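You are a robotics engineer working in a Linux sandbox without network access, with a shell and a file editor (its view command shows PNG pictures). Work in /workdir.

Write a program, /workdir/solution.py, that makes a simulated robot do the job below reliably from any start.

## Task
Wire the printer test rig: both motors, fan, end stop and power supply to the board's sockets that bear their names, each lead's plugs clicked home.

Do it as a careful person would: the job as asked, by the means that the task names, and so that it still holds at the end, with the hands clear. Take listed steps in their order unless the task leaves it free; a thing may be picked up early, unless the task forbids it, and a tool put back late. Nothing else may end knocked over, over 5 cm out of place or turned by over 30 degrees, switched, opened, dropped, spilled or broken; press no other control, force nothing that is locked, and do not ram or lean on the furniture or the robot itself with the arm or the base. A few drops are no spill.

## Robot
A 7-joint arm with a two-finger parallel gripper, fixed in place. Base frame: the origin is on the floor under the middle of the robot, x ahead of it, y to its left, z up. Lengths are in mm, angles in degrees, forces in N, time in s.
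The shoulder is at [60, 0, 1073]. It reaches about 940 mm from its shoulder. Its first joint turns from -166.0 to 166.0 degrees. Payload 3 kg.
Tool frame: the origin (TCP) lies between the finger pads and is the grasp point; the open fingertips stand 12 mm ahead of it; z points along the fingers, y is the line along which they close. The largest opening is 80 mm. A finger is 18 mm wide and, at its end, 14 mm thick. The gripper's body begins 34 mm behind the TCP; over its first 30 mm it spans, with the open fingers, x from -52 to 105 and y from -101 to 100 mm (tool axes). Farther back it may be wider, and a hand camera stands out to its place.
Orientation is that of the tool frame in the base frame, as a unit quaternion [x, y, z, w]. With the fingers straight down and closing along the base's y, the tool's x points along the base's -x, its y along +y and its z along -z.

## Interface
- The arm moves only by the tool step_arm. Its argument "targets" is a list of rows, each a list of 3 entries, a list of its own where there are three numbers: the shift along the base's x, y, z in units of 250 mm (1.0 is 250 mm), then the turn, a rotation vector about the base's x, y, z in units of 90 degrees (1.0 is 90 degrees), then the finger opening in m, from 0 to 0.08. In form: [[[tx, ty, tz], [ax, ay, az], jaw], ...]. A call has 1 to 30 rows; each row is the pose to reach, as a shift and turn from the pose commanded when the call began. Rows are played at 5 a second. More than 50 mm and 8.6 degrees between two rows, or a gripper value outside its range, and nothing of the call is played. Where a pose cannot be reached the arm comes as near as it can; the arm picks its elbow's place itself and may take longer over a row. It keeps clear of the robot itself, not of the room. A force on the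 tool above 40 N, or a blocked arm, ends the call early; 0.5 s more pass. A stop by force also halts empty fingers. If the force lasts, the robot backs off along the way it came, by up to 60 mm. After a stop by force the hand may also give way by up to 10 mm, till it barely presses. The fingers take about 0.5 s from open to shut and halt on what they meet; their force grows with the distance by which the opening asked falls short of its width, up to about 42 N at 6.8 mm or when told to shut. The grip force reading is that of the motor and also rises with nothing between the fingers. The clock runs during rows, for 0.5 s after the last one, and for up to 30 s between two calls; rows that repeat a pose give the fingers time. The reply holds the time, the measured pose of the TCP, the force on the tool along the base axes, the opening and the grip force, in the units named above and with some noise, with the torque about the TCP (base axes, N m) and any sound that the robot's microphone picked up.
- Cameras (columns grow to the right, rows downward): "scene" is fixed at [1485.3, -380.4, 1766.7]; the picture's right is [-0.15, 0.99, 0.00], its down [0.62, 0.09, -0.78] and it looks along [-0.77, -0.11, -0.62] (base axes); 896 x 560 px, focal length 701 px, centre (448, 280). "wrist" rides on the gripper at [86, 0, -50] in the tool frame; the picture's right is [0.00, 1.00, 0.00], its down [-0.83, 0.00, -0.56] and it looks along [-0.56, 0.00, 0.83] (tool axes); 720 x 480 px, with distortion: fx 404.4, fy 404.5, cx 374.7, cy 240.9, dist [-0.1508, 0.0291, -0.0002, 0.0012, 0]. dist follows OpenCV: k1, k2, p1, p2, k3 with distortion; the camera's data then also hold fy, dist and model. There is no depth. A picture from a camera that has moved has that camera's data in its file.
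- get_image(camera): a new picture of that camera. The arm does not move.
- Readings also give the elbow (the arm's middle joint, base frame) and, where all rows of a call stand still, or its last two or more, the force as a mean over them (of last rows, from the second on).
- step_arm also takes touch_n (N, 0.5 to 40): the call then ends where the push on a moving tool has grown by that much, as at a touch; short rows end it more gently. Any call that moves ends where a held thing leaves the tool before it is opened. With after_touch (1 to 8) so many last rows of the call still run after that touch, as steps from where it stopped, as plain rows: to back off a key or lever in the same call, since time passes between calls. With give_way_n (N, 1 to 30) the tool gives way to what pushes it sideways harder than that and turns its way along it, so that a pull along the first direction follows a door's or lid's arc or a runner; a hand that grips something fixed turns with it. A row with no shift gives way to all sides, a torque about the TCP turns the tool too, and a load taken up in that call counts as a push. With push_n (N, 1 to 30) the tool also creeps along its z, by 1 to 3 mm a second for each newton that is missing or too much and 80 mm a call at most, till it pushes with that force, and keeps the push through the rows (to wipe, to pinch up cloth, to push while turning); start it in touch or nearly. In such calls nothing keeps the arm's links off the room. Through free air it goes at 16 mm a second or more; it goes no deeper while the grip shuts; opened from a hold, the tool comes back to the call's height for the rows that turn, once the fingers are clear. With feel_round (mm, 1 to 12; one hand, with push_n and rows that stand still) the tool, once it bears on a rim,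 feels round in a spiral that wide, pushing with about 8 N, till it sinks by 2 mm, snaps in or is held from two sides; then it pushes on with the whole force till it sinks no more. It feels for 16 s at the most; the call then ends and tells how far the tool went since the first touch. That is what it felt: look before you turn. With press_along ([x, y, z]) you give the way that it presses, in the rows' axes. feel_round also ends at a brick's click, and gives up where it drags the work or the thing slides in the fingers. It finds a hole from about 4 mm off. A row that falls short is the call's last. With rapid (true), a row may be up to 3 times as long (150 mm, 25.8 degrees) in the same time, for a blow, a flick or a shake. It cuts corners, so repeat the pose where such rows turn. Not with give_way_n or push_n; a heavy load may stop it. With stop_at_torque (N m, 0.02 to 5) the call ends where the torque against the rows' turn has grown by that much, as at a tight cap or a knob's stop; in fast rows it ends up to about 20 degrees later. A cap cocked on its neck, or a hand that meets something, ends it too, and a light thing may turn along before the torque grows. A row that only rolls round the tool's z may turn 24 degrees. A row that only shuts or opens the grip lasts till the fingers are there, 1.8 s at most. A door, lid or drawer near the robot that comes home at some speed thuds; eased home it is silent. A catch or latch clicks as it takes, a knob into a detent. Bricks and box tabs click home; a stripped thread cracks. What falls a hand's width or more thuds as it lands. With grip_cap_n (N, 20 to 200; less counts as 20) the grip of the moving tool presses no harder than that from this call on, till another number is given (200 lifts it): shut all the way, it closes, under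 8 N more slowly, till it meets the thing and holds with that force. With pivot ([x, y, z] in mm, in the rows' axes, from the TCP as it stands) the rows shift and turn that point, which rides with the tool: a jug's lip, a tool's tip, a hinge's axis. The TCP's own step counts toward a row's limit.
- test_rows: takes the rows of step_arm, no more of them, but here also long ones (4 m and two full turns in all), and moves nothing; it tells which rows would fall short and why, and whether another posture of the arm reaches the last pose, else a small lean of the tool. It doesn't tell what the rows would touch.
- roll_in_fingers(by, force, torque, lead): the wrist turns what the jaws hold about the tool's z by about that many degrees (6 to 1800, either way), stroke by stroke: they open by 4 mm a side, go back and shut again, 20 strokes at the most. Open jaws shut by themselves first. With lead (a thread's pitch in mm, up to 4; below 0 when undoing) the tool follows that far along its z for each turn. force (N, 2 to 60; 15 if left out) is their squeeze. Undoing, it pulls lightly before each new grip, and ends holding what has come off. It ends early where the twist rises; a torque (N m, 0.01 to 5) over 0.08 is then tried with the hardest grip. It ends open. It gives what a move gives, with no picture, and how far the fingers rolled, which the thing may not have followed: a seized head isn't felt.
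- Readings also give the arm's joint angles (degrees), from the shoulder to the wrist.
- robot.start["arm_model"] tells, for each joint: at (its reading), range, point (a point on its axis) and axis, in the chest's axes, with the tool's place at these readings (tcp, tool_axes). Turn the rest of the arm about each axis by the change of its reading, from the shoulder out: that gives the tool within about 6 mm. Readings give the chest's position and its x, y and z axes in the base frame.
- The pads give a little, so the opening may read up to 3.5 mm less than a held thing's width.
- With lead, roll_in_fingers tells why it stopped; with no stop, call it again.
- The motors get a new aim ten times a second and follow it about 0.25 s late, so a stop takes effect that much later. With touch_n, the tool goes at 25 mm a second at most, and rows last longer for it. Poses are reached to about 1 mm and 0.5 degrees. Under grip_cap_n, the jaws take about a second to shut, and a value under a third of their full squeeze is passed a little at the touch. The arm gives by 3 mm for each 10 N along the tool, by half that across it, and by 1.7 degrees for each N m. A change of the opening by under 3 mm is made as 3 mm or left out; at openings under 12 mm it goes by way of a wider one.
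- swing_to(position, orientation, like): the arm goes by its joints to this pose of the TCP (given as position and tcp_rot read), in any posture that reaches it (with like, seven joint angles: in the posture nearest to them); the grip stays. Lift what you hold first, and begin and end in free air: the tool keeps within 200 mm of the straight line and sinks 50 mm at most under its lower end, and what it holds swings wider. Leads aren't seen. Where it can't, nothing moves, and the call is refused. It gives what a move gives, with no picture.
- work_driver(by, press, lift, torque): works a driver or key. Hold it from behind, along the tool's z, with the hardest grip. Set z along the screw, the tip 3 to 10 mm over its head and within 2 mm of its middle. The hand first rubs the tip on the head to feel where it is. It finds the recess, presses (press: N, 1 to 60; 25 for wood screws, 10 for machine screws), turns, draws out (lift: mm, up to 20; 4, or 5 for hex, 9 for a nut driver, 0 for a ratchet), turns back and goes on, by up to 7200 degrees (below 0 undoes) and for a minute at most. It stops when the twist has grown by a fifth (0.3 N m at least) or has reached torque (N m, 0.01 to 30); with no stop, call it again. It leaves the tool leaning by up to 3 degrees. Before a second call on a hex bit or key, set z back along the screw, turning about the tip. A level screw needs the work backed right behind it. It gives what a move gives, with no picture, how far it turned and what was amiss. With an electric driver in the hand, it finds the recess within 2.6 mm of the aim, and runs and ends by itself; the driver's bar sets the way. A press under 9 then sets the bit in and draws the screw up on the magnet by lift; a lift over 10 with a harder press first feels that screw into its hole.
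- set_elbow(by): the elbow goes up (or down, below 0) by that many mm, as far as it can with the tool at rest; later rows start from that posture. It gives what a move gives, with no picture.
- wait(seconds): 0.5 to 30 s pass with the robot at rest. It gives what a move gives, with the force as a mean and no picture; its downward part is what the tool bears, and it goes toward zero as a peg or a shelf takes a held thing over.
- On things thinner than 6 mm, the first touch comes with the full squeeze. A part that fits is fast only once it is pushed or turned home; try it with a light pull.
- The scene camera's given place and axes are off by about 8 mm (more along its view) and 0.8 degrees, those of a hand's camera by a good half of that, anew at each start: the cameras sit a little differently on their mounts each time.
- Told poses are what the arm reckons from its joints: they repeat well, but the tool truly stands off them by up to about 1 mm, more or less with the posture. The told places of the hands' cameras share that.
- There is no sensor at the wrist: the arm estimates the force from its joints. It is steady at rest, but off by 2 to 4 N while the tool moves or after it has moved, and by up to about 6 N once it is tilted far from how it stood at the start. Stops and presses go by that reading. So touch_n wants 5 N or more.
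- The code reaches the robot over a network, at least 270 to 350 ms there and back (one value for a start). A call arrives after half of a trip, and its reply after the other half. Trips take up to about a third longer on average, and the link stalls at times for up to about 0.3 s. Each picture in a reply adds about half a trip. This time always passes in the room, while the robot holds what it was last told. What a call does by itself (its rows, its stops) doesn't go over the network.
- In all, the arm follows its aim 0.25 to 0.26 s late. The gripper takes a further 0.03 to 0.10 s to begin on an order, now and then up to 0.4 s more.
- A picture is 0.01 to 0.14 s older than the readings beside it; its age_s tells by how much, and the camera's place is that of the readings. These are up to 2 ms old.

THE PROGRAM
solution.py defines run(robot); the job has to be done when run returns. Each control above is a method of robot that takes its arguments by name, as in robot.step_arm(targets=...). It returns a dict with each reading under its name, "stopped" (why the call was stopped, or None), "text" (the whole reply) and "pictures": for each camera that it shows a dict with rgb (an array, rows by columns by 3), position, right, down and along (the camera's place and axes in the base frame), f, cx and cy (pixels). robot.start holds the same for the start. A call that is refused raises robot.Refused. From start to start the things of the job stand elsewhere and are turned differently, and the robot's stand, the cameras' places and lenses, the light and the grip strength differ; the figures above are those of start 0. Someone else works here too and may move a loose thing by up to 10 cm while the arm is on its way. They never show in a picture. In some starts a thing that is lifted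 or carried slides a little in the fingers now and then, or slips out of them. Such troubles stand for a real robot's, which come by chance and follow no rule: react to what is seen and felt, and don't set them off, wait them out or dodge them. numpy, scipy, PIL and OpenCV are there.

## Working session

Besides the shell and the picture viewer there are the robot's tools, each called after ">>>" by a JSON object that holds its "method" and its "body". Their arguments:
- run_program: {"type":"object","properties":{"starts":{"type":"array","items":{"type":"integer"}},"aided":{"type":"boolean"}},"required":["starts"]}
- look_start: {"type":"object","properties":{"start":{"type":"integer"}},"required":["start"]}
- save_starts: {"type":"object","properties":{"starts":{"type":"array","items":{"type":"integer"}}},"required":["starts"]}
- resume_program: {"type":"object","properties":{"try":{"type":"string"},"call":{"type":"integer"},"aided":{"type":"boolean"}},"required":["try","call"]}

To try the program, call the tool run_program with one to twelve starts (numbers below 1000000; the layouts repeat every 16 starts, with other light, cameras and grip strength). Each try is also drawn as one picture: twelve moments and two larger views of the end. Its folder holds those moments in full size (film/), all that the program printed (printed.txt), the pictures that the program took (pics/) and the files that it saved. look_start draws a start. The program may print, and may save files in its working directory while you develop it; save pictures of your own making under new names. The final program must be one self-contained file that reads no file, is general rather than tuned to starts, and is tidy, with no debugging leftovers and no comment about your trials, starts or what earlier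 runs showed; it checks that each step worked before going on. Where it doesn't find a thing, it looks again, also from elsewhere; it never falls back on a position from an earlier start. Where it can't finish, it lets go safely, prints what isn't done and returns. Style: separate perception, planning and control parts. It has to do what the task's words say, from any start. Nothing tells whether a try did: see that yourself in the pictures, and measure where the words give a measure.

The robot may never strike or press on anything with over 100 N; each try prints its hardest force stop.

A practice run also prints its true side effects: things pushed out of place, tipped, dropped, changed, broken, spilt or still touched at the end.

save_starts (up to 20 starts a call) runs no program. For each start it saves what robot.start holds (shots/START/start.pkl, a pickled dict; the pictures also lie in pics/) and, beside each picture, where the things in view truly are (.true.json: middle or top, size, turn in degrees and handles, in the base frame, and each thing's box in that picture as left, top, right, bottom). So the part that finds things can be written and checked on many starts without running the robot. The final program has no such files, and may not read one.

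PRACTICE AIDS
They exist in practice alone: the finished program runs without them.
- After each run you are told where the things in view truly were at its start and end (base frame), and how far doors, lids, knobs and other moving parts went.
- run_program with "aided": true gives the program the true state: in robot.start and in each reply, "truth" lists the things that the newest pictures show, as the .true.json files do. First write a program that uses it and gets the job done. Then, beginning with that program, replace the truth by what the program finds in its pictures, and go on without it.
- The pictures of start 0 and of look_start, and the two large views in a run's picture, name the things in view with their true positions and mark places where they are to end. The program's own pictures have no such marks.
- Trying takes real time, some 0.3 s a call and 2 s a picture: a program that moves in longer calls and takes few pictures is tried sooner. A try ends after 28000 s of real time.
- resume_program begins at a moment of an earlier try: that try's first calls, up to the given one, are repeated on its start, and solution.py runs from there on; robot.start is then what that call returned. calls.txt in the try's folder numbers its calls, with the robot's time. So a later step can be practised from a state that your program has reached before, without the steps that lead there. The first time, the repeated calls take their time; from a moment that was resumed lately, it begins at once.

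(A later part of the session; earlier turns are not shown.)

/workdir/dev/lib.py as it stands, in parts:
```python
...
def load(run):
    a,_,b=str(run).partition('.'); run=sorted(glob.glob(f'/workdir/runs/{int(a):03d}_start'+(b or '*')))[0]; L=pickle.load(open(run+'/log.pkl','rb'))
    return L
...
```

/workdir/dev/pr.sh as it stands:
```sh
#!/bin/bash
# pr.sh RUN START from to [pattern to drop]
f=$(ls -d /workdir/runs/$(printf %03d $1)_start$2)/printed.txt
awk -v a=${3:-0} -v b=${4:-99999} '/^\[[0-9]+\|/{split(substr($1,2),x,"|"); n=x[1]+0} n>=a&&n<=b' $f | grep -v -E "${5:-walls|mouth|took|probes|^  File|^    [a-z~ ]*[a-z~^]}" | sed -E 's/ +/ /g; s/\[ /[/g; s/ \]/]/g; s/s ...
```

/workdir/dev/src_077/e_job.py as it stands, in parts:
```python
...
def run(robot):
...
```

```bash
cd /workdir; cat src/a_model*; cat src/d_ctrl*
```

```text
"""Wire the printer test rig: five leads, each from a socket of the board to the part of that name.

The plugs lie flat and the sockets face up.  So each plug is picked from above, stood up between the
finger pads by drawing its nose along an upright face of the rig, measured in the hand and pushed home
till it is heard to click.  At the end the hand camera checks that all the sockets are still filled.

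Lengths are in mm and angles in degrees.  Once the rig is found, everything is in the rig's frame: the
origin on the bench under the board's middle socket, x towards the motors, y along the row, z up.
"""
import itertools
import re
from collections import Counter, namedtuple

import cv2
import numpy as np
from scipy.optimize import least_squares
from scipy.spatial.transform import Rotation

# ======================================================================================================
# Geometry
# ======================================================================================================

X, Y, Z = np.eye(3)
norm = np.linalg.norm


def turn(axis, degrees):
    return Rotation.from_rotvec(np.asarray(axis, float) * degrees, degrees=True).as_matrix()


def turn_vector(matrix):
    return Rotation.from_matrix(matrix).as_rotvec(degrees=True)


def heading(v):
    return np.degrees(np.arctan2(v[1], v[0]))


def wrap(angle, middle=0.0):
    return (angle - middle + 180) % 360 - 180 + middle


class Pose:
    """A rigid placement: turn R, then shift p."""

    def __init__(self, R=np.eye(3), p=(0, 0, 0)):
        self.R, self.p = np.asarray(R, float), np.asarray(p, float)

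    @staticmethod
    def of(six):
        return Pose(turn(six[3:6], 1), six[:3])

    def __call__(self, points):
        return np.asarray(points, float) @ self.R.T + self.p

    def __matmul__(self, other):
        return Pose(self.R @ other.R, self(other.p))

    def __add__(self, shift):
        return Pose(self.R, self.p + shift)

    @property
    def inv(self):
        return Pose(self.R.T, -self.R.T @ self.p)


DOWN = np.diag([-1.0, 1.0, -1.0])


def hand_turn(yaw, lean=0.0, roll=0.0):
    """Fingers down; a positive lean tips the hand over to its camera's side."""
    return turn(Z, yaw) @ turn(Y, -lean) @ turn(X, roll) @ DOWN


def hand_angles(R):
    yaw, pitch, roll = Rotation.from_matrix(R @ DOWN).as_euler('ZYX', degrees=True)
    return np.array([yaw, -pitch, roll])


def box(x0, x1, y0, y1, z0, z1):
    return np.array([[x0, y0, z0], [x1, y1, z1]], float)


def corners(block):
    return np.array(list(itertools.product(*block.T)))


def skin(block, step):
    """Points all over the surface of a box."""
    axes = [np.linspace(lo, hi, int(np.ceil((hi - lo) / step)) + 1) for lo, hi in block.T]
    grid = np.stack(np.meshgrid(*axes), -1).reshape(-1, 3)
    return grid[((grid == block[0]) | (grid == block[1])).any(1)]


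def box_distance(points, block):
    """Signed distance of points from a box."""
    d = np.maximum(block[0] - points, points - block[1])
    return norm(np.maximum(d, 0), axis=-1) + np.minimum(d.max(-1), 0)


# ======================================================================================================
# What the things are like
# ======================================================================================================

Socket = namedtuple('Socket', 'top height mouth colour')
Lead = namedtuple('Lead', 'name colour nose board device')

SOCKETS = {
    'board X MOTOR': Socket((0, -66, 25.2), 10.6, (6, 14), 'white'),
    'board END STOP': Socket((0, -33, 25.2), 10.6, (7, 10), 'white'),
    'board FAN': Socket((0, 0, 25.2), 10.6, (6, 7), 'red'),
    'board Y MOTOR': Socket((0, 33, 25.2), 10.6, (6, 14), 'white'),
    'board POWER': Socket((0, 66, 25.2), 10.6, (8, 12), 'yellow'),
    'END STOP': Socket((-0.8, -128, 24), 13, (7, 10), 'white'),
    'FAN': Socket((63.2, -104, 24), 15, (6, 7), 'red'),
    'Y MOTOR': Socket((83, -38, 60), 9, (6, 14), 'white'),
    'X MOTOR': Socket((83, 42, 60), 9, (6, 14), 'white'),
    'POWER SUPPLY': Socket((19.2, 133, 50), 9, (8, 12), 'yellow'),
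}
# In the order of the task; the Y motor comes first, as the X motor's cord bows over its socket.
LEADS = [
    Lead('Y motor lead', 'green', (13, 5), 'board Y MOTOR', 'Y MOTOR'),
    Lead('X motor lead', 'blue', (13, 5), 'board X MOTOR', 'X MOTOR'),
    Lead('fan lead', 'red', (6, 5), 'board FAN', 'FAN'),
    Lead('end stop lead', 'white', (9, 6), 'board END STOP', 'END STOP'),
    Lead('power lead', 'yellow', (11, 7), 'board POWER', 'POWER SUPPLY'),
]
CORD_LENGTH, CORD_THICKNESS = 240, 3.5

PARTS = {
    'plate': box(-37.5, 132.5, -170, 170, 0, 9),
    'board': box(-35, 40, -85, 85, 0, 14.6),
    'heat sinks': box(22, 36, -76, 76, 0, 22),
    'switch board': box(-10, 10, -161, -110, 0, 11),
    'switch': box(-7, 12, -161, -146, 0, 19),
    'fan': box(79, 120, -146, -105, 0, 19),
    'right motor': box(72, 117, -59, -17, 0, 51),
    'left motor': box(72, 117, 21, 63, 0, 51),
    'supply': box(-5, 123, 102, 164, 0, 41),
}
PARTS.update({name: box(s.top[0] - 8, s.top[0] + 8, s.top[1] - 9.5, s.top[1] + 9.5, 0, s.top[2])
              for name, s in SOCKETS.items()})
LABELS = [box(-27, -14, -157, -101, 0, 9.2), box(-27, -14, 102, 164, 0, 9.2), box(55, 69, -150, -117, 0, 9.2),
          box(54, 68, -67, -9, 0, 9.2), box(54, 68, 13, 71, 0, 9.2)]
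BENCH = box(-2000, 2000, -2000, 2000, -100, 0)
BEHIND_RIG = [box(189, 500, -200, -25, 0, 25), box(180, 500, -25, 420, 0, 40), box(180, 500, -25, 75, 0, 100)]
WORK_AREA = [box(-200, 190, -750, 550, -8, 130), box(-200, 270, -750, -200, -8, 130)]

# A plug's frame: the origin in the body's front face, x across its width, z along the nose.
PLUG_BODY = box(-8, 8, -5.5, 5.5, -20, 0)
PLUG_RELIEF = box(-3, 3, -3, 3, -26, -20)
PLUG_MIDDLE = np.array([0, 0, -10.0])
NOSE_LENGTH = 7


def nose_box(lead):
    w, t = lead.nose
    return box(-w / 2, w / 2, -t / 2, t / 2, 0, NOSE_LENGTH)


def seated(socket, flip=1):
    """The pose of a plug that is home in that socket."""
    return Pose(np.array([[0, flip, 0], [flip, 0, 0], [0, 0, -1]]), SOCKETS[socket].top)


# The arm: the lengths between its joints, the angle that the forearm's offset makes, the last joint's middle.
UPPER_ARM, FOREARM, WRIST_OFFSET, HAND_LENGTH = 326.6, 392.8, 88, 207
FOREARM_OFFSET, TWIST_MIDDLE = 12.1, -45

# The hand, in the tool frame.
PAD = box(-9, 9, 0, 14, -11, 12)
HAND_BLOCKS = [box(-19, 19, -101, 101, -100, -35), box(-52, -19, -18, 18, -88, -50),
               box(-45, 48, -45, 45, -200, -110)]
CAMERA_OUTLINE = np.array([[103, -56], [115, -76], [94, -90], [30, -103], [77, -71], [103, -56]], float)
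CAMERA_AT, CAMERA_ALONG = np.array([86, 0, -50.0]), np.array([-0.56, 0, 0.83])


def stand_angle(held):
    """By how much the nose of a plug with that pose in the tool frame points off the fingers, camera-wards."""
    return np.degrees(np.arctan2(held.R[0, 2], held.R[2, 2]))


def held_across(held):
    """Whether the pads hold a plug with that pose in the tool frame across its width (0) or its thickness (1)."""
    return int(np.argmax(abs(held.R[1, :2])))


def pad_patch(held):
    """Middle and area of the patch where the pads cover a plug with that pose in the tool frame."""
    x, z = np.meshgrid(np.arange(-8.5, 9), np.arange(-10.5, 12))
    patch = np.c_[x.ravel(), np.zeros(x.size), z.ravel()]
    patch = patch[box_distance(held.inv(patch + [0, held(PLUG_MIDDLE)[1], 0]), PLUG_BODY) <= 0]
    return (patch.mean(0) if len(patch) else np.zeros(3)), len(patch)


def finger_blocks(opening):
    blocks = []
    for block in (PAD, box(-9, 9, 0, 20, -18, -11), box(-10, 10, 0, 26, -35, -18)):
        near = block + [0, opening / 2, 0]
        blocks += [near, np.sort(near * [1, -1, 1], axis=0)]
    return blocks


# ======================================================================================================
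# Control
# ======================================================================================================

class Arm:
    """Moves the hand through poses that are given in the working frame."""

    def __init__(self, robot):
        self.robot = robot
        self.reply = robot.start
        self.frame = Pose()
        self.jaw = min(80.0, self.reply['width'])
        self.aim = self.pose
        self.sounds = Counter()
        self.hitch = None                       # why the last move ended early

    @property
    def pose(self):
        told = Pose(Rotation.from_quat(self.reply['tcp_rot']).as_matrix(), self.reply['position'])
        return self.frame.inv @ told

    @property
    def width(self):
        return self.reply['width']

    @property
    def grips(self):
        return self.width > 8 and self.width - self.jaw > 0.5 and self.reply['grip_force'] > 5

    @property
    def pinches(self):
        """Whether the shut fingers hold something as thin as a cord."""
        return self.jaw == 0 and 1.2 < self.width <= 8

    @property
    def force(self):
        return self.frame.R.T @ np.asarray(self.reply.get('mean force', self.reply['ft_force']), float)

    def work_in(self, frame):
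        self.aim = frame.inv @ self.frame @ self.aim
        self.frame = frame

    def row(self, pose):
        shift = self.frame.R @ (pose.p - self.aim.p) / 250
        swing = self.frame.R @ turn_vector(pose.R @ self.aim.R.T) / 90
        return [shift.tolist(), swing.tolist(), self.jaw / 1000]

    def note(self, reply):
        """Takes in the reply to a move; tells whether the move came to its end."""
        self.reply = reply
        self.sounds.update(re.findall('snap|pop', str(reply.get('heard', ''))))
        self.hitch = reply['stopped'] or ('a pose is out of reach' if 'out of reach' in reply['text'] else None)
        if self.hitch:
            self.aim = self.pose
        return not self.hitch

    def follow(self, poses, jaw=None, rest=0, **options):
        """Plays the poses as rows; tells whether they were all reached without a stop."""
        if jaw is not None:
            self.jaw = float(np.clip(jaw, 0, 80))
        poses = list(poses) or [self.aim]
        poses += poses[-1:] * rest
        while poses:
            n = 1
            while n < min(30, len(poses)) and norm(turn_vector(poses[n].R @ self.aim.R.T)) < 165:
                n += 1
            try:
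                reply = self.robot.step_arm(targets=[self.row(pose) for pose in poses[:n]], **options)
            except self.robot.Refused as refusal:
                self.hitch = str(refusal)
                return False
            if not self.note(reply):
                return False
            self.aim, poses = poses[n - 1], poses[n:]
        return True

    def change_posture(self, joints):
        """Keeps the hand's pose and takes the posture that is nearest to those joint angles, if there is a way."""
        try:
            self.note(self.robot.swing_to(position=list(self.reply['position']), orientation=list(self.reply['tcp_rot']),
                                          like=[float(angle) for angle in joints]))
        except self.robot.Refused:
            pass
        self.aim = self.pose

    def picture(self, camera='wrist'):
        return self.robot.get_image(camera=camera)['pictures'][camera]
```

```bash
cd /workdir; for d in runs/076_* runs/075_* runs/074_* runs/073_* runs/072_*; do [ -f $d/printed.txt ] && echo "$(basename $d): $(grep -E '^[A-Za-z ]+ lead: ' $d/printed.txt | head -4 | sed 's/ lead//; s/the //g' | cut -c1-42 | tr '\n' ';') n=$(grep -cE '^[A-Za-z ]+ lead: ' $d/printed.txt)"; done
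```

```text
076_start430: X motor: plug can not be stood up as it is;X motor: plug has slid back between pads;end stop: plug can not be stood up as it i;end stop: plug has slid in fingers; n=4
076_start431: fan: plug is not in hand;fan: plug has slid in fingers;fan: fingers did not close squarely on plu;fan: something is in way of fingers; n=8
076_start432: fan: plug did not click home;fan: plug has slid in fingers;fan: plug has slid in fingers;fan: its other plug does not hang free; n=10
076_start433:  n=0
076_start434: fan: fingers did not close squarely on plu; n=1
076_start435: Y motor: plug can not be stood up as it is;Y motor: no plug can be gripped where it l; n=2
076_start436: power: plug has slid in fingers;end stop: stopped in row 3: held thing lef;end stop: no plug can be gripped where it ; n=3
076_start437: X motor: plug has slid in fingers;X motor: plug can not go in as it is held;X motor: fingers did not close squarely on;X motor: its other plug does not hang free; n=8
076_start438:  n=0
076_start439:  n=0
076_start440: Y motor: plug can not go in as it is held;Y motor: stopped in row 6: held thing left;Y motor: no loose plug was found;Y motor: its other plug does not hang free; n=10
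076_start441:  n=0
075_start1006:  n=0
074_start1006: Y motor: a pose is out of reach;Y motor: a pose is out of reach;Y motor: a pose is out of reach;Y motor: something is in way of fingers; n=5
073_start1006: fan: plug is not in hand; n=1
072_start1000:  n=0
072_start1001: end stop: a pose is out of reach; n=1
072_start1002: Y motor: fingers did not close squarely on;X motor: plug is not in hand;X motor: no plug can be gripped where it l;end stop: plug did not click home; n=19
072_start1003:  n=0
072_start1004:  n=0
072_start1005: end stop: stopped in row 3: held thing lef; n=1
072_start1006: Y motor: its other plug does not hang free;Y motor: a pose is out of reach;Y motor: a pose is out of reach;Y motor: stopped in row 8: force on tool p; n=170
072_start1007: end stop: plug has slid in fingers;end stop: plug has slid in fingers; n=2
072_start1008: fan: plug can not go in as it is held;fan: its other plug does not hang free;fan: its other plug does not hang free;fan: fingers did not close squarely on plu; n=5
072_start1009: Y motor: plug has slid in fingers;power: plug did not click home; n=2
```

```bash
cd /workdir; dev/pr.sh 77 458 425 475 | cut -c1-170 | head -50; echo; dev/pr.sh 77 449 270 330 | cut -c1-170 | head -50
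```

```text
[430|838] pick white END STOP
 #86 plug [42. -198. 13.] dir -73 dip 35 roll 83 sc 0.89 err [0.3 -0.1 -0.7] 67
 grasp [107. -30. 0.] [40.4 -192.6 20.1] open 25 w 11.0 cost 5.3 others 19
end stop lead: the plug has moved
[442|866] pick white END STOP
 #90 plug [42.3 -199.4 13.] dir -77 dip 34 roll 83 sc 0.88 err [-0.5 -0.5 0.4] 69
 grasp [102.9 -30. 0.] [41. -193.9 20.2] open 25 w 11.0 cost 5.4 others 16
end stop lead: the plug has moved
[454|897] pick white END STOP
 #94 plug [42.7 -199.4 12.4] dir -77 dip 34 roll 83 sc 0.88 err [-0. -0.5 -0.3] 69
 grasp [102.6 -30. 0.] [41.5 -193.9 19.5] open 25 w 11.0 cost 5.4 others 11
end stop lead: the plug has moved
[466|927] unplug white board END STOP
 [471] [-3.3 -34.3 67.8] F [0.6 0.3 -0.4] w 15.4 32.1 pop
 #96 held [0.2 8.4] 19 sc 0.40@19 0.41@19 0.44@35 0.30@90 w 15 exp [-0.6 9.3] 17 true [-0. 8.9] [19, 15]
 #97 hanging [-24.6 -7.3 0.]
[475|958] insert white board END STOP
 #98 held [0.6 8.3] 20 sc 0.45@20 0.46@20 0.49@31 0.30@90 w 15 exp [0.2 8.4] 19 true [-0.7 8.3] [20, 16]
 push 6.5/7 6.0/10 4.7/12 4.3/13 4.3/13 0.9/10 0.9/11 True grip 31.8

[274|533] stand_up red FAN
 wall ([63.0, -94.0, 24.0], 42, 5.1, 16)
 swing 3/2/3/28 3/5/6/28 3/8/10/28 3/11/15/28 10/6/8/19 15/3/4/16 16/3/4/16
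 #56 held [-4.4 9.8] 36 sc 0.81@36 0.81@36 w 15 exp [-2.2 7.5] 23 true [-2.9 9.6] [37, 21]
[287|559] stand_up red FAN
 wall ([63.0, -94.0, 24.0], 30, 5.0, 4)
 [292] [64. -99. 61.9] F [-0.1 -0.3 -1.4] w 0.0 20.6 STOP4 the held thing left the t
fan lead: STOP4 the held thing left the t
[296|574] pick red FAN
 #59 none; truth [array([62.5, -78.5, 25.8]), array([-0.5, -1.7, 35.8])]
 #62 none; truth [array([62.5, -78.5, 25.8]), array([-0.5, -1.7, 35.8])]
 #65 plug [61.7 -76.8 27.] dir -76 dip 71 roll 3 sc 0.78 err [-0.8 1.7 1.3] 4
 grasp [103.5 8. 0.] [61.7 -76.7 36.1] open 23 w 16.0 cost 1.3 others 64
fan lead: no plug can be gripped where it lies
[318|614] unplug red board FAN
 [320] [-10.2 0.5 56.1] F [-0.7 0.2 1.8] w 19.8 0.0 STOP7 the force on the tool cha
 [322] [-10.6 1.1 55.8] F [-2.2 -0.5 2.7] w 19.8 0.0 STOP6 the force on the tool cha
 [327] [-5. -1.5 66.1] F [0. -0.7 -1.] w 15.4 28.0 pop
 swing 1/6/7/28 4/5/8/28
 #66 held [-1.3 7.3] 26 sc 0.64 w 15 exp [-1.4 8.] 25 true [-1.2 7.5] [27, 23]
 #67 hanging None
fan lead: its other plug does not hang free
```

```bash
cd /workdir; dev/pr.sh 76 440 0 140 | cut -c1-150 | head -60; echo; dev/pr.sh 76 437 100 260 | cut -c1-150 | head -60
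```

```text
[0|0] find_rig green 
 rig [563.7 -105.3 879.5] 0.06 mount [1.2 -7.2 1.5] [-0.12, 0.51, -0.26] [1.02, 1.01, 0.97]
[10|16] pick green board Y MOTOR
 #7 plug [102.2 342.9 5.3] dir -143 dip 2 roll 1 sc 0.91 err [1.2 -0.5 -0.4] 2
 #7 plug [130.6 304.2 5.2] dir -142 dip 1 roll 6 sc 0.90 err [1.6 -0.3 -0.5] 2
 grasp [37.2 -0. 0.] [104.6 344.8 13.] open 28 w 16.0 cost 1.5 others 629
 grasp [37.9 -0. 0.] [132.9 306. 13.] open 30 w 16.0 cost 1.7 others 515
 #9 held [3.4 6.6] 93 sc 0.47 w 15 exp [3.1 7.1] 89 true [2. 7.1] [91, 89]
[23|39] stand_up green board Y MOTOR
 wall ([83.0, -28.0, 60.0], 42, 5.1, 21)
 #10 hanging [5.6 4.2 0.]
 swing 1/5/9/32 1/7/12/32 1/10/17/32 5/8/14/20 11/4/7/18 14/3/5/18 17/2/5/18 19/2/4/18 21/2/4/18
 #11 held [-6.5 10.1] 24 sc 0.70@24 0.30@93 w 15 exp [-3.1 8.2] 11 true [-7. 8.9] [21, 13]
[39|70] stand_up green board Y MOTOR
 wall ([83.0, -28.0, 60.0], 24, 6.0, 4)
 swing 2/4/8/32 3/4/7/32 4/4/7/32
 #12 held [-12.1 12.9] 26 sc 0.61@26 0.60@26 w 15 exp [-8. 9.8] 11 true [-8.7 8.9] [29, 5]
[46|80] stand_up green board Y MOTOR
 wall ([83.0, -28.0, 60.0], 21, 5.9, 4)
 swing 2/4/7/32 4/3/5/32
 #13 held [-12.6 9.8] -3 sc 0.67@-3 0.66@-11 w 15 exp [-13.4 11.7] 11 true [-10.9 7.4] [44, -10]
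 #14 hanging [-15.3 16.1 0.]
[55|103] insert green board Y MOTOR
 #15 held [-13.3 15.9] -30 sc 0.66 w 15 exp [-12.6 9.8] -3 true [-9.9 7.5] [4, -10]
 #16 held [-12.7 13.7] -14 sc 0.63 w 15 exp [-13.3 15.9] -30 true [-9.3 8.7] [-11, 131]
[61|111] insert green board Y MOTOR
 #17 held [-1. 14.1] -48 sc 0.65 w 15 exp [-12.7 13.7] -14 true [-10. 7.4] [-11, -17]
[64|115] insert green board Y MOTOR
Y motor lead: the plug can not go in as it is held
[65|118] put_down green 
 #18 hanging [-35.1 -15.5 -0.]
[80|147] pick green Y MOTOR
 #22 plug [29.3 342.6 10.8] dir 98 dip -13 roll 65 sc 0.93 err [-0.4 -2.1 -0.8] 143
 #22 plug [93.8 370.9 5.2] dir -6 dip 0 roll 3 sc 0.90 err [-0.3 -0.2 -0.6] 179
 grasp [-82. -20. -8.] [31.5 336.7 19.1] open 29 w 11.0 cost 9.1 others 341
 grasp [173.9 -0. 0.] [90.8 371.2 13.] open 29 w 16.0 cost 1.6 others 55
 #24 held [2.2 6.4] 91 sc 0.68 w 15 exp [3. 7.8] 90 true [1.5 5.9] [90, 90]
[94|173] stand_up green Y MOTOR
 wall ([83.0, -28.0, 60.0], 42, 4.5, 19)
 #25 hanging [-14.5 10.5 0.]
 swing 0/5/10/32 0/8/13/32 0/10/16/32 3/9/15/20 7/7/12/21 11/5/9/21 12/7/13/20 17/4/7/21 19/4/6/21
 #26 held [-4.6 10.] 27 sc 0.78@27 0.51@63 w 15 exp [-3. 7.3] 19 true [-5.7 9.9] [22, 28]
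 #27 hanging [19.2 14.5 0.]
[113|220] insert green Y MOTOR
 #28 held [-4.7 10.1] 27 sc 0.82 w 15 exp [-4.6 10.] 27 true [-5.5 9.3] [26, 28]
 push 6.3/7 5.8/12 5.8/13 4.4/12 4.3/14 4.1/13 4.1/14 0.4/10 0.4/9 True grip 32.4
[132|251] pick green board Y MOTOR
 #31 plug [66.7 -176.3 8.2] dir 174 dip 0 roll 90 sc 0.91 err [1.2 -0.3 -0.6] 20
 grasp [-6.1 -0. 8.] [69.5 -178.3 20.5] open 20 w 11.0 cost 8.7 others 260
 #33 held [5.5 12.2] 91 sc 0.56 w 10 exp [3.2 13.6] 90 true [5.4 12.9] [91, 91]

[103|197] pick blue X MOTOR
 #23 none; truth [array([110.1, -420.8, 5.8]), array([131.2, -455.8, 5.8])]
 #26 plug [131.5 -454.8 5.] dir -157 dip 0 roll 13 sc 0.90 err [0.3 1. -0.8] 1
 #26 plug [110.4 -419.3 4.9] dir -153 dip -1 roll 13 sc 0.90 err [0.3 1.5 -0.8] 1
 grasp [22.8 8. 0.] [133.1 -454.2 14.1] open 26 w 16.0 cost 7.7 others 660
 grasp [26.8 -0. 0.] [113.1 -417.9 13.] open 26 w 16.0 cost 8.2 others 937
 #28 held [4.8 6.7] 92 sc 0.60 w 15 exp [3.5 7.2] 91 true [4.6 6.8] [91, 89]
[122|227] stand_up blue X MOTOR
 wall ([56.0, 164.0, 41.0], 42, 6.0, 20)
 #29 hanging [3.8 -22.8 0.]
 swing 2/4/7/29 3/6/12/28 4/8/15/28 6/9/16/29 11/5/10/19 14/4/9/20 17/4/8/20 20/4/5/19
 #30 held [-4.6 10.1] 17 sc 0.67@17 0.30@92 w 15 exp [-1.6 8.9] 15 true [-4.6 9.3] [26, 16]
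 #31 hanging [1.9 1.2 0.]
[141|273] insert blue X MOTOR
 #32 held [-3.7 9.6] 17 sc 0.65 w 15 exp [-4.6 10.1] 17 true [-4.9 9.5] [18, 16]
 push 5.7/8 4.7/11 4.4/12 3.8/14 3.7/15 3.5/14 3.5/16 -0.0/8 -0.0/10 True grip 36.5
[161|306] pick blue board X MOTOR
 #35 plug [93. 120.5 49.] dir 111 dip -3 roll 87 sc 0.94 err [-0.3 1.1 -0.7] 29
 grasp [-68.8 -10. 0.] [94.5 116.6 55.5] open 24 w 11.0 cost 5.9 others 130
 #37 held [13.7 0.8] 85 sc 0.46 w 10 exp [2.8 7.4] 82 true [2.5 4.8] [107, 56]
X motor lead: the plug has slid in the fingers
[183|340] pick blue board X MOTOR
 #40 plug [93.7 121.3 49.6] dir 111 dip -1 roll 87 sc 0.93 err [-0.6 0.9 -0.2] 28
 grasp [-68.9 -30. 0.] [96.4 114.5 57.] open 24 w 11.0 cost 6.6 others 125
 #42 held [3.3 9.2] 62 sc 0.69 w 10 exp [2.4 11.3] 61 true [2.1 8.8] [41, 78]
[196|360] stand_up blue board X MOTOR
 wall ([63.0, -94.0, 24.0], 42, 6.0, 13)
 swing 2/4/11/28 4/5/11/28 7/5/10/28 9/6/13/28 13/4/10/28
 #43 held [-3.7 9.9] -4 sc 0.49@-4 0.56@27 w 10 exp [-2.5 9.9] 11 true [-2.7 10.9] [19, 19]
[207|383] insert blue board X MOTOR
X motor lead: the plug can not go in as it is held
[208|386] put_down blue 
[216|404] pick blue board X MOTOR
 posture [-102. 50. 131. 122. -36. 95. 38.] -> [4. -26. 1. 125. 0. 81. 4.]
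 #46 plug [90.5 82.5 25.7] dir -138 dip 46 roll 59 sc 0.91 err [-1.3 1.6 -0.4] 31
 grasp [91.7 -20. 8.] [93.4 87.5 37.7] open 32 w 11.0 cost 10.5 others 0
X motor lead: the fingers did not close squarely on the plug
[233|441] unplug blue X MOTOR
 [238] [80. 41.6 103.6] F [0.7 0.2 -0.7] w 15.4 30.9 pop
 #48 held [-0.1 8.6] 14 sc 0.65 w 15 exp [-0.7 9.2] 13 true [-1.4 8.9] [14, 12]
 #49 hanging None
X motor lead: its other plug does not hang free
[242|464] put_down blue 
 #50 hanging None
 [247] [-10.9 -422.8 32.2] F [-0.5 0.3 0.6] w 15.4 30.9 STOP6 the force on the tool cha
 #51 rides [array([0.1, -425.5, 14.7]), array([-24.1, -427.9, 6.8])]
 #52 rides [array([0.1, -425.5, 14.7]), array([-24.1, -427.9, 6.8])]
 #53 rides [array([0.1, -425.5, 14.7]), array([-24.1, -427.9, 6.8])]
```

```bash
cd /workdir; cat src/b3_held.py; ls dev
```

```text
# ---- a plug between the pads

def slipped(held, x, y, z, degrees):
    """A held plug after a shift and a turn about its middle."""
    R = turn(Y, degrees)
    middle = held(PLUG_MIDDLE)
    return Pose(R, middle + [x, y, z] - R @ middle) @ held


def can_be_held(held):
    return pad_patch(held)[1] > 3 and -130 < stand_angle(held) < 130


Outline = namedtuple('Outline', 'points normals radii worth any_colour')


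class HeldPlug:
    """Fits a plug's outline to the edges in a view of the hand; a state is a slip from the expected pose."""

    def __init__(self, view, lead, expected, width, doubt):
        self.view, self.model, self.expected, self.width = view, PlugModel(lead), expected, width
        self.doubt = np.array([doubt[0], 2, doubt[0], doubt[1]])
        self.slopes = {}
        for sigma in (1.6, 0.8):
            soft = cv2.GaussianBlur(np.sqrt(view.rgb + 8), (0, 0), sigma)
            self.slopes[sigma] = [cv2.Sobel(soft, cv2.CV_32F, *order) * sigma / 8 for order in ((1, 0), (0, 1))]
        hue = cv2.GaussianBlur(view.rgb + 6, (0, 0), 0.8)
        hue /= hue.sum(2, keepdims=True)
        own = np.median(view.sample(hue, view.tool(expected(skin(box(-4, 4, -1, 1, -14, -6), 2)))), 0)
        self.alike = np.float32(ramp(norm(hue - own, axis=2), 0.04 + 0.5 * norm(own - 1 / 3), 0.015 + 0.2 * norm(own - 1 / 3)))

    def edge_strength(self, sigma, pixels, outline):
        """How clearly the plug ends at those pixels; the last but one axis runs along the outline."""
        right, down = (self.view.read(slope, pixels) for slope in self.slopes[sigma])
        inside = np.maximum(self.view.read(self.alike, pixels - 2.5 * sigma * outline.normals), outline.any_colour)
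        return norm(right * outline.normals[:, :1] + down * outline.normals[:, 1:], axis=-1) * (0.25 + 0.75 * inside)

    def outline(self, held):
        """The edges of the silhouette and of the body's nearest face: tool-frame points, outward in the picture."""
        view = self.view
        pieces = list(held(self.model.cores[:3]))
        towards = held.R[:, :2].T @ (CAMERA_AT - held.p) * abs(held.R[1, 1::-1])
        side = np.argmax(abs(towards))
        pieces.append(pieces[0][self.model.cores[0][:, side] * towards[side] > 0])
        radii = self.model.radii[[0, 1, 2, 0]]
        shapes, scale = [view.project(view.tool(piece)) for piece in pieces], view.scale(view.tool(held.p))
        rows = []
        for k, (piece, shape) in enumerate(zip(pieces, shapes)):
            order = cv2.convexHull(np.float32(shape), returnPoints=False)[:, 0]
            for i, j in zip(order, np.roll(order, -1)):
                edge = shape[j] - shape[i]
                if norm(edge) < 3 or (k == 3 and abs(edge[1]) > abs(edge[0])):
                    continue
                count = int(norm(edge) / 3) + 1
                along = (np.arange(count)[:, None] + 0.5) / count
                normal = edge[::-1] * [1, -1] / norm(edge)
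                pixels = shape[i] + along * edge + normal * radii[k] * scale
                bare = pixels[:, 1] < view.size[1] - 6
                for m in {0, 1, 2} - {k} if k < 3 else ():
                    bare &= outline_distance(pixels, shapes[m]) > (radii[m] + 0.5) * scale
                rows += [(*point, *normal, radii[k], k) for point in (piece[i] + along * (piece[j] - piece[i]))[bare]]
        points, normals, radii, piece = np.split(np.array(rows), [3, 5, 6], axis=1)
        middle, half = held(PLUG_MIDDLE)[1], self.width / 2 - radii[:, 0]
        pinched = (piece[:, 0] == 0) & (abs(normals[:, 0]) > 0.7) & (abs(points[:, 0]) < 10) & (points[:, 2] < 12.5)
        points[pinched, 1] = np.clip(points[:, 1], middle - half, middle + half)[pinched]
        return Outline(points, normals, radii, np.where(pinched, 0.3, 1.0), (piece[:, 0] == 2) | (normals[:, 1] > 0.7))

    def shown(self, points, outline):
        local = self.view.pose.inv(self.view.tool(points))
        return self.view.pixels_of(local) + outline.normals * outline.radii * self.view.focal[0] / local[..., 2:]

    def unlikeliness(self, states):
        return np.log1p(((states / self.doubt) ** 2).sum(-1))

    def search(self):
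        """The best states on a coarse grid, one for each of three ranges of the angle."""
        view = self.view
        shifts = np.stack(np.meshgrid(np.arange(-8, 8.1, 1.0), (-1, 0, 1), np.arange(-8.25, 8.3, 0.75)), -1).reshape(-1, 1, 3)
        inside = np.concatenate([skin(box(-5, 5, -3, 3, -17, -3), 5), skin(box(-1, 1, -1, 1, 1, 5), 2)])
        best = []
        for degrees in np.arange(-35, 36, 5):
            held = slipped(self.expected, 0, 0, 0, degrees)
            outline = self.outline(held)
            strength = self.edge_strength(1.6, self.shown(outline.points + shifts, outline), outline)
            states = np.c_[shifts[:, 0], np.full(len(shifts), degrees)]
            score = np.average(strength / (strength + 0.35), 1, outline.worth) - 0.012 * self.unlikeliness(states)
            score += 0.25 * view.sample(self.alike, view.tool(held(inside) + shifts)).mean(1)
            best.append((score.max(), *states[np.argmax(score)]))
        return [np.array(max(best[k:k + 5])[1:]) for k in (0, 5, 10)]

    def refine(self, state):
        """The state near that one whose outline lies on edges, and the share that does, less where its colour goes on."""
        for reach in (5, 4, 3, 2):
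            steps = np.arange(-reach, reach + 0.01, 0.2)[:, None]
            held = slipped(self.expected, *state)
            outline = self.outline(held)
            pixels = self.shown(outline.points, outline)
            strength = self.edge_strength(0.8, pixels + steps[:, None] * outline.normals, outline)
            peak = np.argmax(strength * (1 - 0.25 * (steps / reach) ** 2), 0)
            height = strength[peak, np.arange(len(peak))]
            weight = outline.worth * (abs(steps[peak, 0]) < reach - 0.1) * height / (height + 0.3)
            edges, own = pixels + steps[peak] * outline.normals, held.inv(outline.points)

            def misses(s):
                off = ((self.shown(slipped(self.expected, *s)(own), outline) - edges) * outline.normals).sum(1)
                return np.r_[off * weight, s / self.doubt * 0.5]

            fit = least_squares(misses, state, loss='soft_l1', f_scale=0.3, xtol=1e-3)
            state = fit.x
        share = np.average((abs(fit.fun[:-4]) < 0.7 * weight) & (height > 0.15), weights=outline.worth)
        beyond = self.view.read(self.alike, edges + 7 * outline.normals)
        return state, share - 0.25 * np.average(beyond, weights=1e-6 + (outline.worth > 0.5) * (outline.normals[:, 1] < 0.5))


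def find_held(view, lead, expected, width, doubt):
    """The pose of the plug in the tool frame, which may be off the expected one by about doubt (mm, degrees)."""
    plug = HeldPlug(view, lead, expected, width, doubt)
    fits = [plug.refine(state) for state in [np.zeros(4)] + plug.search()]
    fits = [fit for fit in fits if can_be_held(slipped(expected, *fit[0]))] + [(np.zeros(4), 0.3)]
    state, score = max(fits, key=lambda fit: fit[1] - 0.04 * plug.unlikeliness(fit[0]))
    return Sighting(slipped(expected, *state), score)
b3_old.py
ba.py
ba4.pkl
base.py
cal.pkl
cal.py
e1.py
e2.py
e3.py
e4.py
e5.py
e6.py
ed.py
final_072.py
first.pkl
geo.py
hang.pkl
hang2.pkl
held.pkl
held2.pkl
heldres.pkl
heldset.py
hook.py
lib.py
m1.py
m2.py
m3.py
m4.py
m5.py
m6.py
mk.sh
pics.py
pr.sh
sb.sh
sc.py
sh.py
sheet.py
shoulders.pkl
src_027
src_030
src_033
src_036
src_043
src_048
src_049
src_051
src_052
src_054
src_056
src_065
src_071
src_072
src_076
src_077
t1.py
t10.py
t11.py
t12.py
t13.py
t14.py
t15.py
t16.py
t17.py
t2.py
t20.py
t21.py
t22.py
t23.py
t24.py
t25.py
t26.py
t27.py
t28.py
t29.py
t3.py
t30.py
t31.py
t32.py
t33.py
t34.py
t35.py
t36.py
t37.py
t38.py
t39.py
t4.py
t40.py
t41.py
t448.py
t5.py
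t50.py
t51.py
t52.py
t53.py
t54.py
t55.py
t56.py
t57.py
t58.py
t59.py
t6.py
t60.py
t61.py
t62.py
t63.py
t64.py
t65.py
t66.py
t67.py
t68.py
t7.py
t70.py
t71.py
t72.py
t73.py
t74.py
t75.py
t76.py
t8.py
t9.py
x1.py
x10.py
x11.py
x12.py
x13.py
x14.py
x15.py
x16.py
x17.py
x18.py
x19.py
x2.py
x20.py
x3.py
x4.py
x5.py
x6.py
x7.py
x8.py
x9.py
```

```bash
cd /workdir/dev; python3 - <<'E'
import pickle,cv2,numpy as np
def crop(run,i):
    L=pickle.load(open(f'/workdir/runs/{run}/log.pkl','rb')); im=cv2.imdecode(L[i]['pic']['rgb'],1)[:,:,::-1]
    c=cv2.resize(im[300:480,285:465],(360,360),interpolation=cv2.INTER_CUBIC).copy(); cv2.putText(c,f'{run[-3:]} {i}',(4,18),0,.6,(255,255,0),2); return c
a=[crop('076_start440',i) for i in (11,12,13,15)]; b=[crop('076_start440',17),crop('076_start437',43),crop('077_start448',48),crop('077_start448',50)]
cv2.imwrite('/workdir/v/a.png',np.vstack([np.hstack(a),np.hstack(b)]))
E
```

```text
(no output)
```

View /workdir/v/a.png

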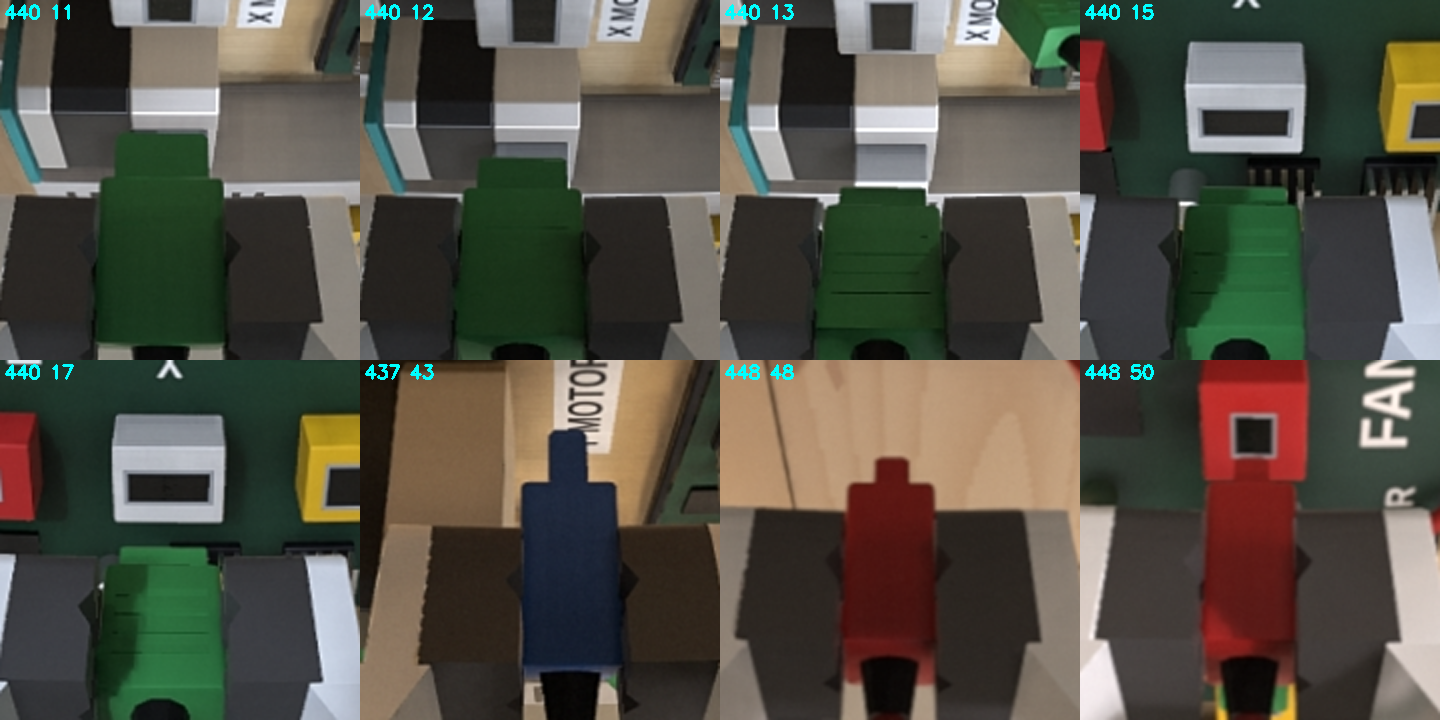

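```bash
cd /workdir/dev; cat heldset.py; cat lib.py | head -40; grep -l find_held *.py | xargs ls -lt | head -5; sed -n 1,75p ../src/b2_plugs.py
```

```text
from lib import *
def samples(first=13):
    out=[]
    for d in sorted(glob.glob('/workdir/runs/*/log.pkl')):
        n=int(d.split('/')[-2][:3])
        if n<first: continue
        L=pickle.load(open(d,'rb')); W=[e for e in L if e['cam']=='wrist']
        eyes=[(Pose(*e['frame'])@Pose(*e['tool'])).inv@vw(e).told for e in W[:40]]
        eye=Pose(Rotation.from_matrix([e.R for e in eyes]).mean().as_matrix(),np.mean([e.p for e in eyes],0))
        for i,e in enumerate(L):
            if 'held' not in e or not e['truth']: continue
            c,ex,p,doubt,sc=e['held']; F=Pose(*e['frame']); T=F.inv@vw(e).told@eye.inv; best=None
            e=dict(e,tool=(T.R,T.p))
            for t in e['truth']:
                if t['name']==c+' plug':
                    m=T.inv(F.inv(np.array(t['centre'])+[0,0,.3]))
                    if norm(m)<25: best=(m,t)
            if not best: continue
            m,t=best; y=np.radians(t['yaw']); ti=np.radians(t['tilt']); bs=[]
            for sg in (1,-1):
                a=T.R.T@F.R.T@np.array([sg*np.sin(y)*np.sin(ti),-sg*np.cos(y)*np.sin(ti),-np.cos(ti)]); a*=np.sign(a@[.7,0,.7]); bs.append(np.degrees(np.arctan2(a[0],a[2])))
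            out.append(dict(name=d.split('/')[-2][1:].replace('_start','.')+f'#{i}',e=e,c=c,ex=ex,got=p,doubt=doubt,sc=sc,m=m,bs=bs,t=t))
    return out
def err(s,P,guess=3):
    b=stand_angle(P); tb=min(s['bs'],key=lambda x:abs(x-b-guess)); a=np.array([np.sin(np.radians(tb)),0,np.cos(np.radians(tb))])
    m=s['m']-a*.5; d=m-P(PLUG_MIDDLE); ray=np.array([.83,0,-.56]); tip=m+17*a-P([0,0,7])
    return np.array([d@ray,d@[.56,0,.83],d[1],tb-b,tip@[a[2],0,-a[0]],tip@a,tb])
if __name__=='__main__':
    S=[s for s in samples() if s['e']['width']>14.5]
    for s in S:
        r=find_held(vw(s['e']),LEAD[s['c']],Pose(*s['ex']),s['e']['width'],s['doubt']); s['got']=(r.pose.R,r.pose.p); s['sc']=r.score
    pickle.dump(S,open('/workdir/dev/held.pkl','wb'))
    for lo,hi in ((-10,45),(45,105)):
        for c in LEAD:
            E=np.array([err(s,Pose(*s['got'])) for s in S if s['c']==c and lo<stand_angle(Pose(*s['got']))<hi and s['sc']>.5])
            if len(E): print(lo,c,len(E),'median',np.median(E,0),'sd',E.std(0))
    print(S[-1]['t'])
import sys,os,glob,json,pickle,time
sys.path.insert(0,'/workdir/dev')
DBG={}
for _f in sorted(glob.glob('/workdir/src/*.py')): exec(compile(open(_f).read(),_f,'exec'))
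from sheet import sheet,pics
np.set_printoptions(precision=2,suppress=True,linewidth=200)
def bgr(v): return np.ascontiguousarray(np.clip(v.rgb,0,255).astype(np.uint8)[...,::-1])
def overlay(v,lead,pose,half=30,size=200,txt=''):
    m=PlugModel(lead); c=v.project(pose(PLUG_MIDDLE)); h=half*v.scale(pose(PLUG_MIDDLE)); k=size/(2*h)
    M=np.array([[k,0,size/2-k*c[0]],[0,k,size/2-k*c[1]]]); im=cv2.warpAffine(bgr(v),M,(size,size),flags=cv2.INTER_CUBIC)
    for b in (PLUG_BODY,nose_box(lead)):
        q=v.project(pose(corners(b)))@M[:,:2].T+M[:,2]
        for i in range(8):
            for j in (1,2,4):
                if not i&j: cv2.line(im,tuple(np.int32(q[i]*16)),tuple(np.int32(q[i|j]*16)),(255,255,0),1,cv2.LINE_AA,4)
    cv2.putText(im,txt,(2,12),0,.4,(0,255,255)); return im
def load(run):
    a,_,b=str(run).partition('.'); run=sorted(glob.glob(f'/workdir/runs/{int(a):03d}_start'+(b or '*')))[0]; L=pickle.load(open(run+'/log.pkl','rb'))
    return L
def vw(e):
    p=dict(e['pic']); p['rgb']=cv2.imdecode(p['rgb'],1)
    if e['cam']=='scene': return View(p,Pose(*e['frame']))
    v=View(p,Pose(*e['frame']),Pose(*e['mount']),e['gains']); v.add_hand(Pose(*e['tool']),e['width']); return v
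LEAD={l.colour:l for l in LEADS}
-rw-r--r-- 1 agent agent 103281 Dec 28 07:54 final_072.py
-rw-r--r-- 1 agent agent   8849 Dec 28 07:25 hook.py
-rw-r--r-- 1 agent agent   4426 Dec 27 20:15 b3_old.py
-rw-r--r-- 1 agent agent   1140 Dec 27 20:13 t12.py
-rw-r--r-- 1 agent agent   2220 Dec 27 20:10 heldset.py


# ---- loose plugs

Sighting = namedtuple('Sighting', 'pose score')

LOOKALIKES = {colour: [PARTS[n] for n, s in SOCKETS.items() if s.colour == colour] for colour in ('red', 'yellow', 'white')}
LOOKALIKES['red'] += [PARTS['switch board']]
LOOKALIKES['white'] += [PARTS[n] for n in ('supply', 'left motor', 'right motor', 'heat sinks')] + LABELS
LOOKALIKES['green'] = [PARTS['board']] + [PARTS[n] + [[39, -2, 0], [2, 2, 2]] for n in ('left motor', 'right motor')]
LOOKALIKES['blue'] = []


def first_hit(origin, rays, blocks):
    """How far each ray goes till it meets one of the boxes."""
    hit = np.full(len(rays), np.inf)
    for block in blocks:
        t = (block[:, None] - origin) / np.where(rays == 0, 1e-9, rays)
        near, far = t.min(0).max(1), t.max(0).min(1)
        hit = np.minimum(hit, np.where((near < far) & (near > 0), near, np.inf))
    return hit


def ends_on_lookalike(origin, rays, colour):
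    """Which rays end on a part of the rig that has a lead's colour."""
    alike = first_hit(origin, rays, [block + [[-1], [1]] for block in LOOKALIKES[colour]])
    return np.isfinite(alike) & (alike <= first_hit(origin, rays, PARTS.values()))


def halves(pixels):
    """The middles of a patch's two halves, for two plugs that lie side by side."""
    spread = pixels - pixels.mean(0)
    side = spread @ np.linalg.eigh(spread.T @ spread)[1][:, 1] > 0
    return [pixels[side].mean(0), pixels[~side].mean(0)]


def blobs(view, colour, height=20, blocks=(), least=50, most=1800):
    """Rays to the patches of that colour, outside the blocks, that have a plug's area at that height; cords are too thin."""
    def scale(pixel):
        ray = view.rays([pixel])[0]
        return view.scale(view.pose.p + ray * (view.pose.p[2] - height) / max(0.4, -ray[2]))

    disc = cv2.getStructuringElement(cv2.MORPH_ELLIPSE, (int(3.3 * scale(view.centre)) * 2 + 1,) * 2)
    mask = cv2.morphologyEx(np.uint8(view.colour(colour) * view.free > 0.5), cv2.MORPH_CLOSE, np.ones((3, 3), np.uint8))
    for block in blocks:
        if view.shows(corners(block), -150).all():
            cv2.fillConvexPoly(mask, cv2.convexHull(np.int32(view.project(corners(block)))), 0)
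    count, labels = cv2.connectedComponents(cv2.morphologyEx(mask, cv2.MORPH_OPEN, disc))
    middles = []
    for label in range(1, count):
        pixels = np.argwhere(labels == label)[:, ::-1]
        area = len(pixels) / scale(pixels.mean(0)) ** 2
        if least < area < most:
            middles.append(pixels.mean(0))
        if 600 < area < most:
            middles += halves(pixels)
    return view.rays(middles) if middles else np.zeros((0, 3))


def plug_places(views, colour):
    """Places above the bench where two views agree on a plug-sized patch of that colour."""
    rays = [np.r_[blobs(view, colour), blobs(view, colour, blocks=LOOKALIKES[colour])] for view in views]
    found = []
    for i, j in itertools.combinations(range(len(views)), 2):
        a, b = views[i].pose.p, views[j].pose.p
        for u, v in itertools.product(rays[i], rays[j]):
            s, t = np.linalg.lstsq(np.c_[u, -v], b - a, rcond=None)[0]
            place, gap = (a + s * u + b + t * v) / 2, norm(a + s * u - b - t * v)
            inside = any(box_distance(place, block) < 2.5 for block in LOOKALIKES[colour] + [PARTS['board']])
            if gap < 5 and min(s, t) > 60 and not inside and any(box_distance(place, block) < 0 for block in WORK_AREA):
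                found.append((gap - norm(a - b) / 50, place))
    places = []
    for _, place in sorted(found, key=lambda f: f[0]):
        if all(norm(place - other) > 8 for other in places) and colour_fill(views, colour, place) > 0.6:
            places.append(place)
```

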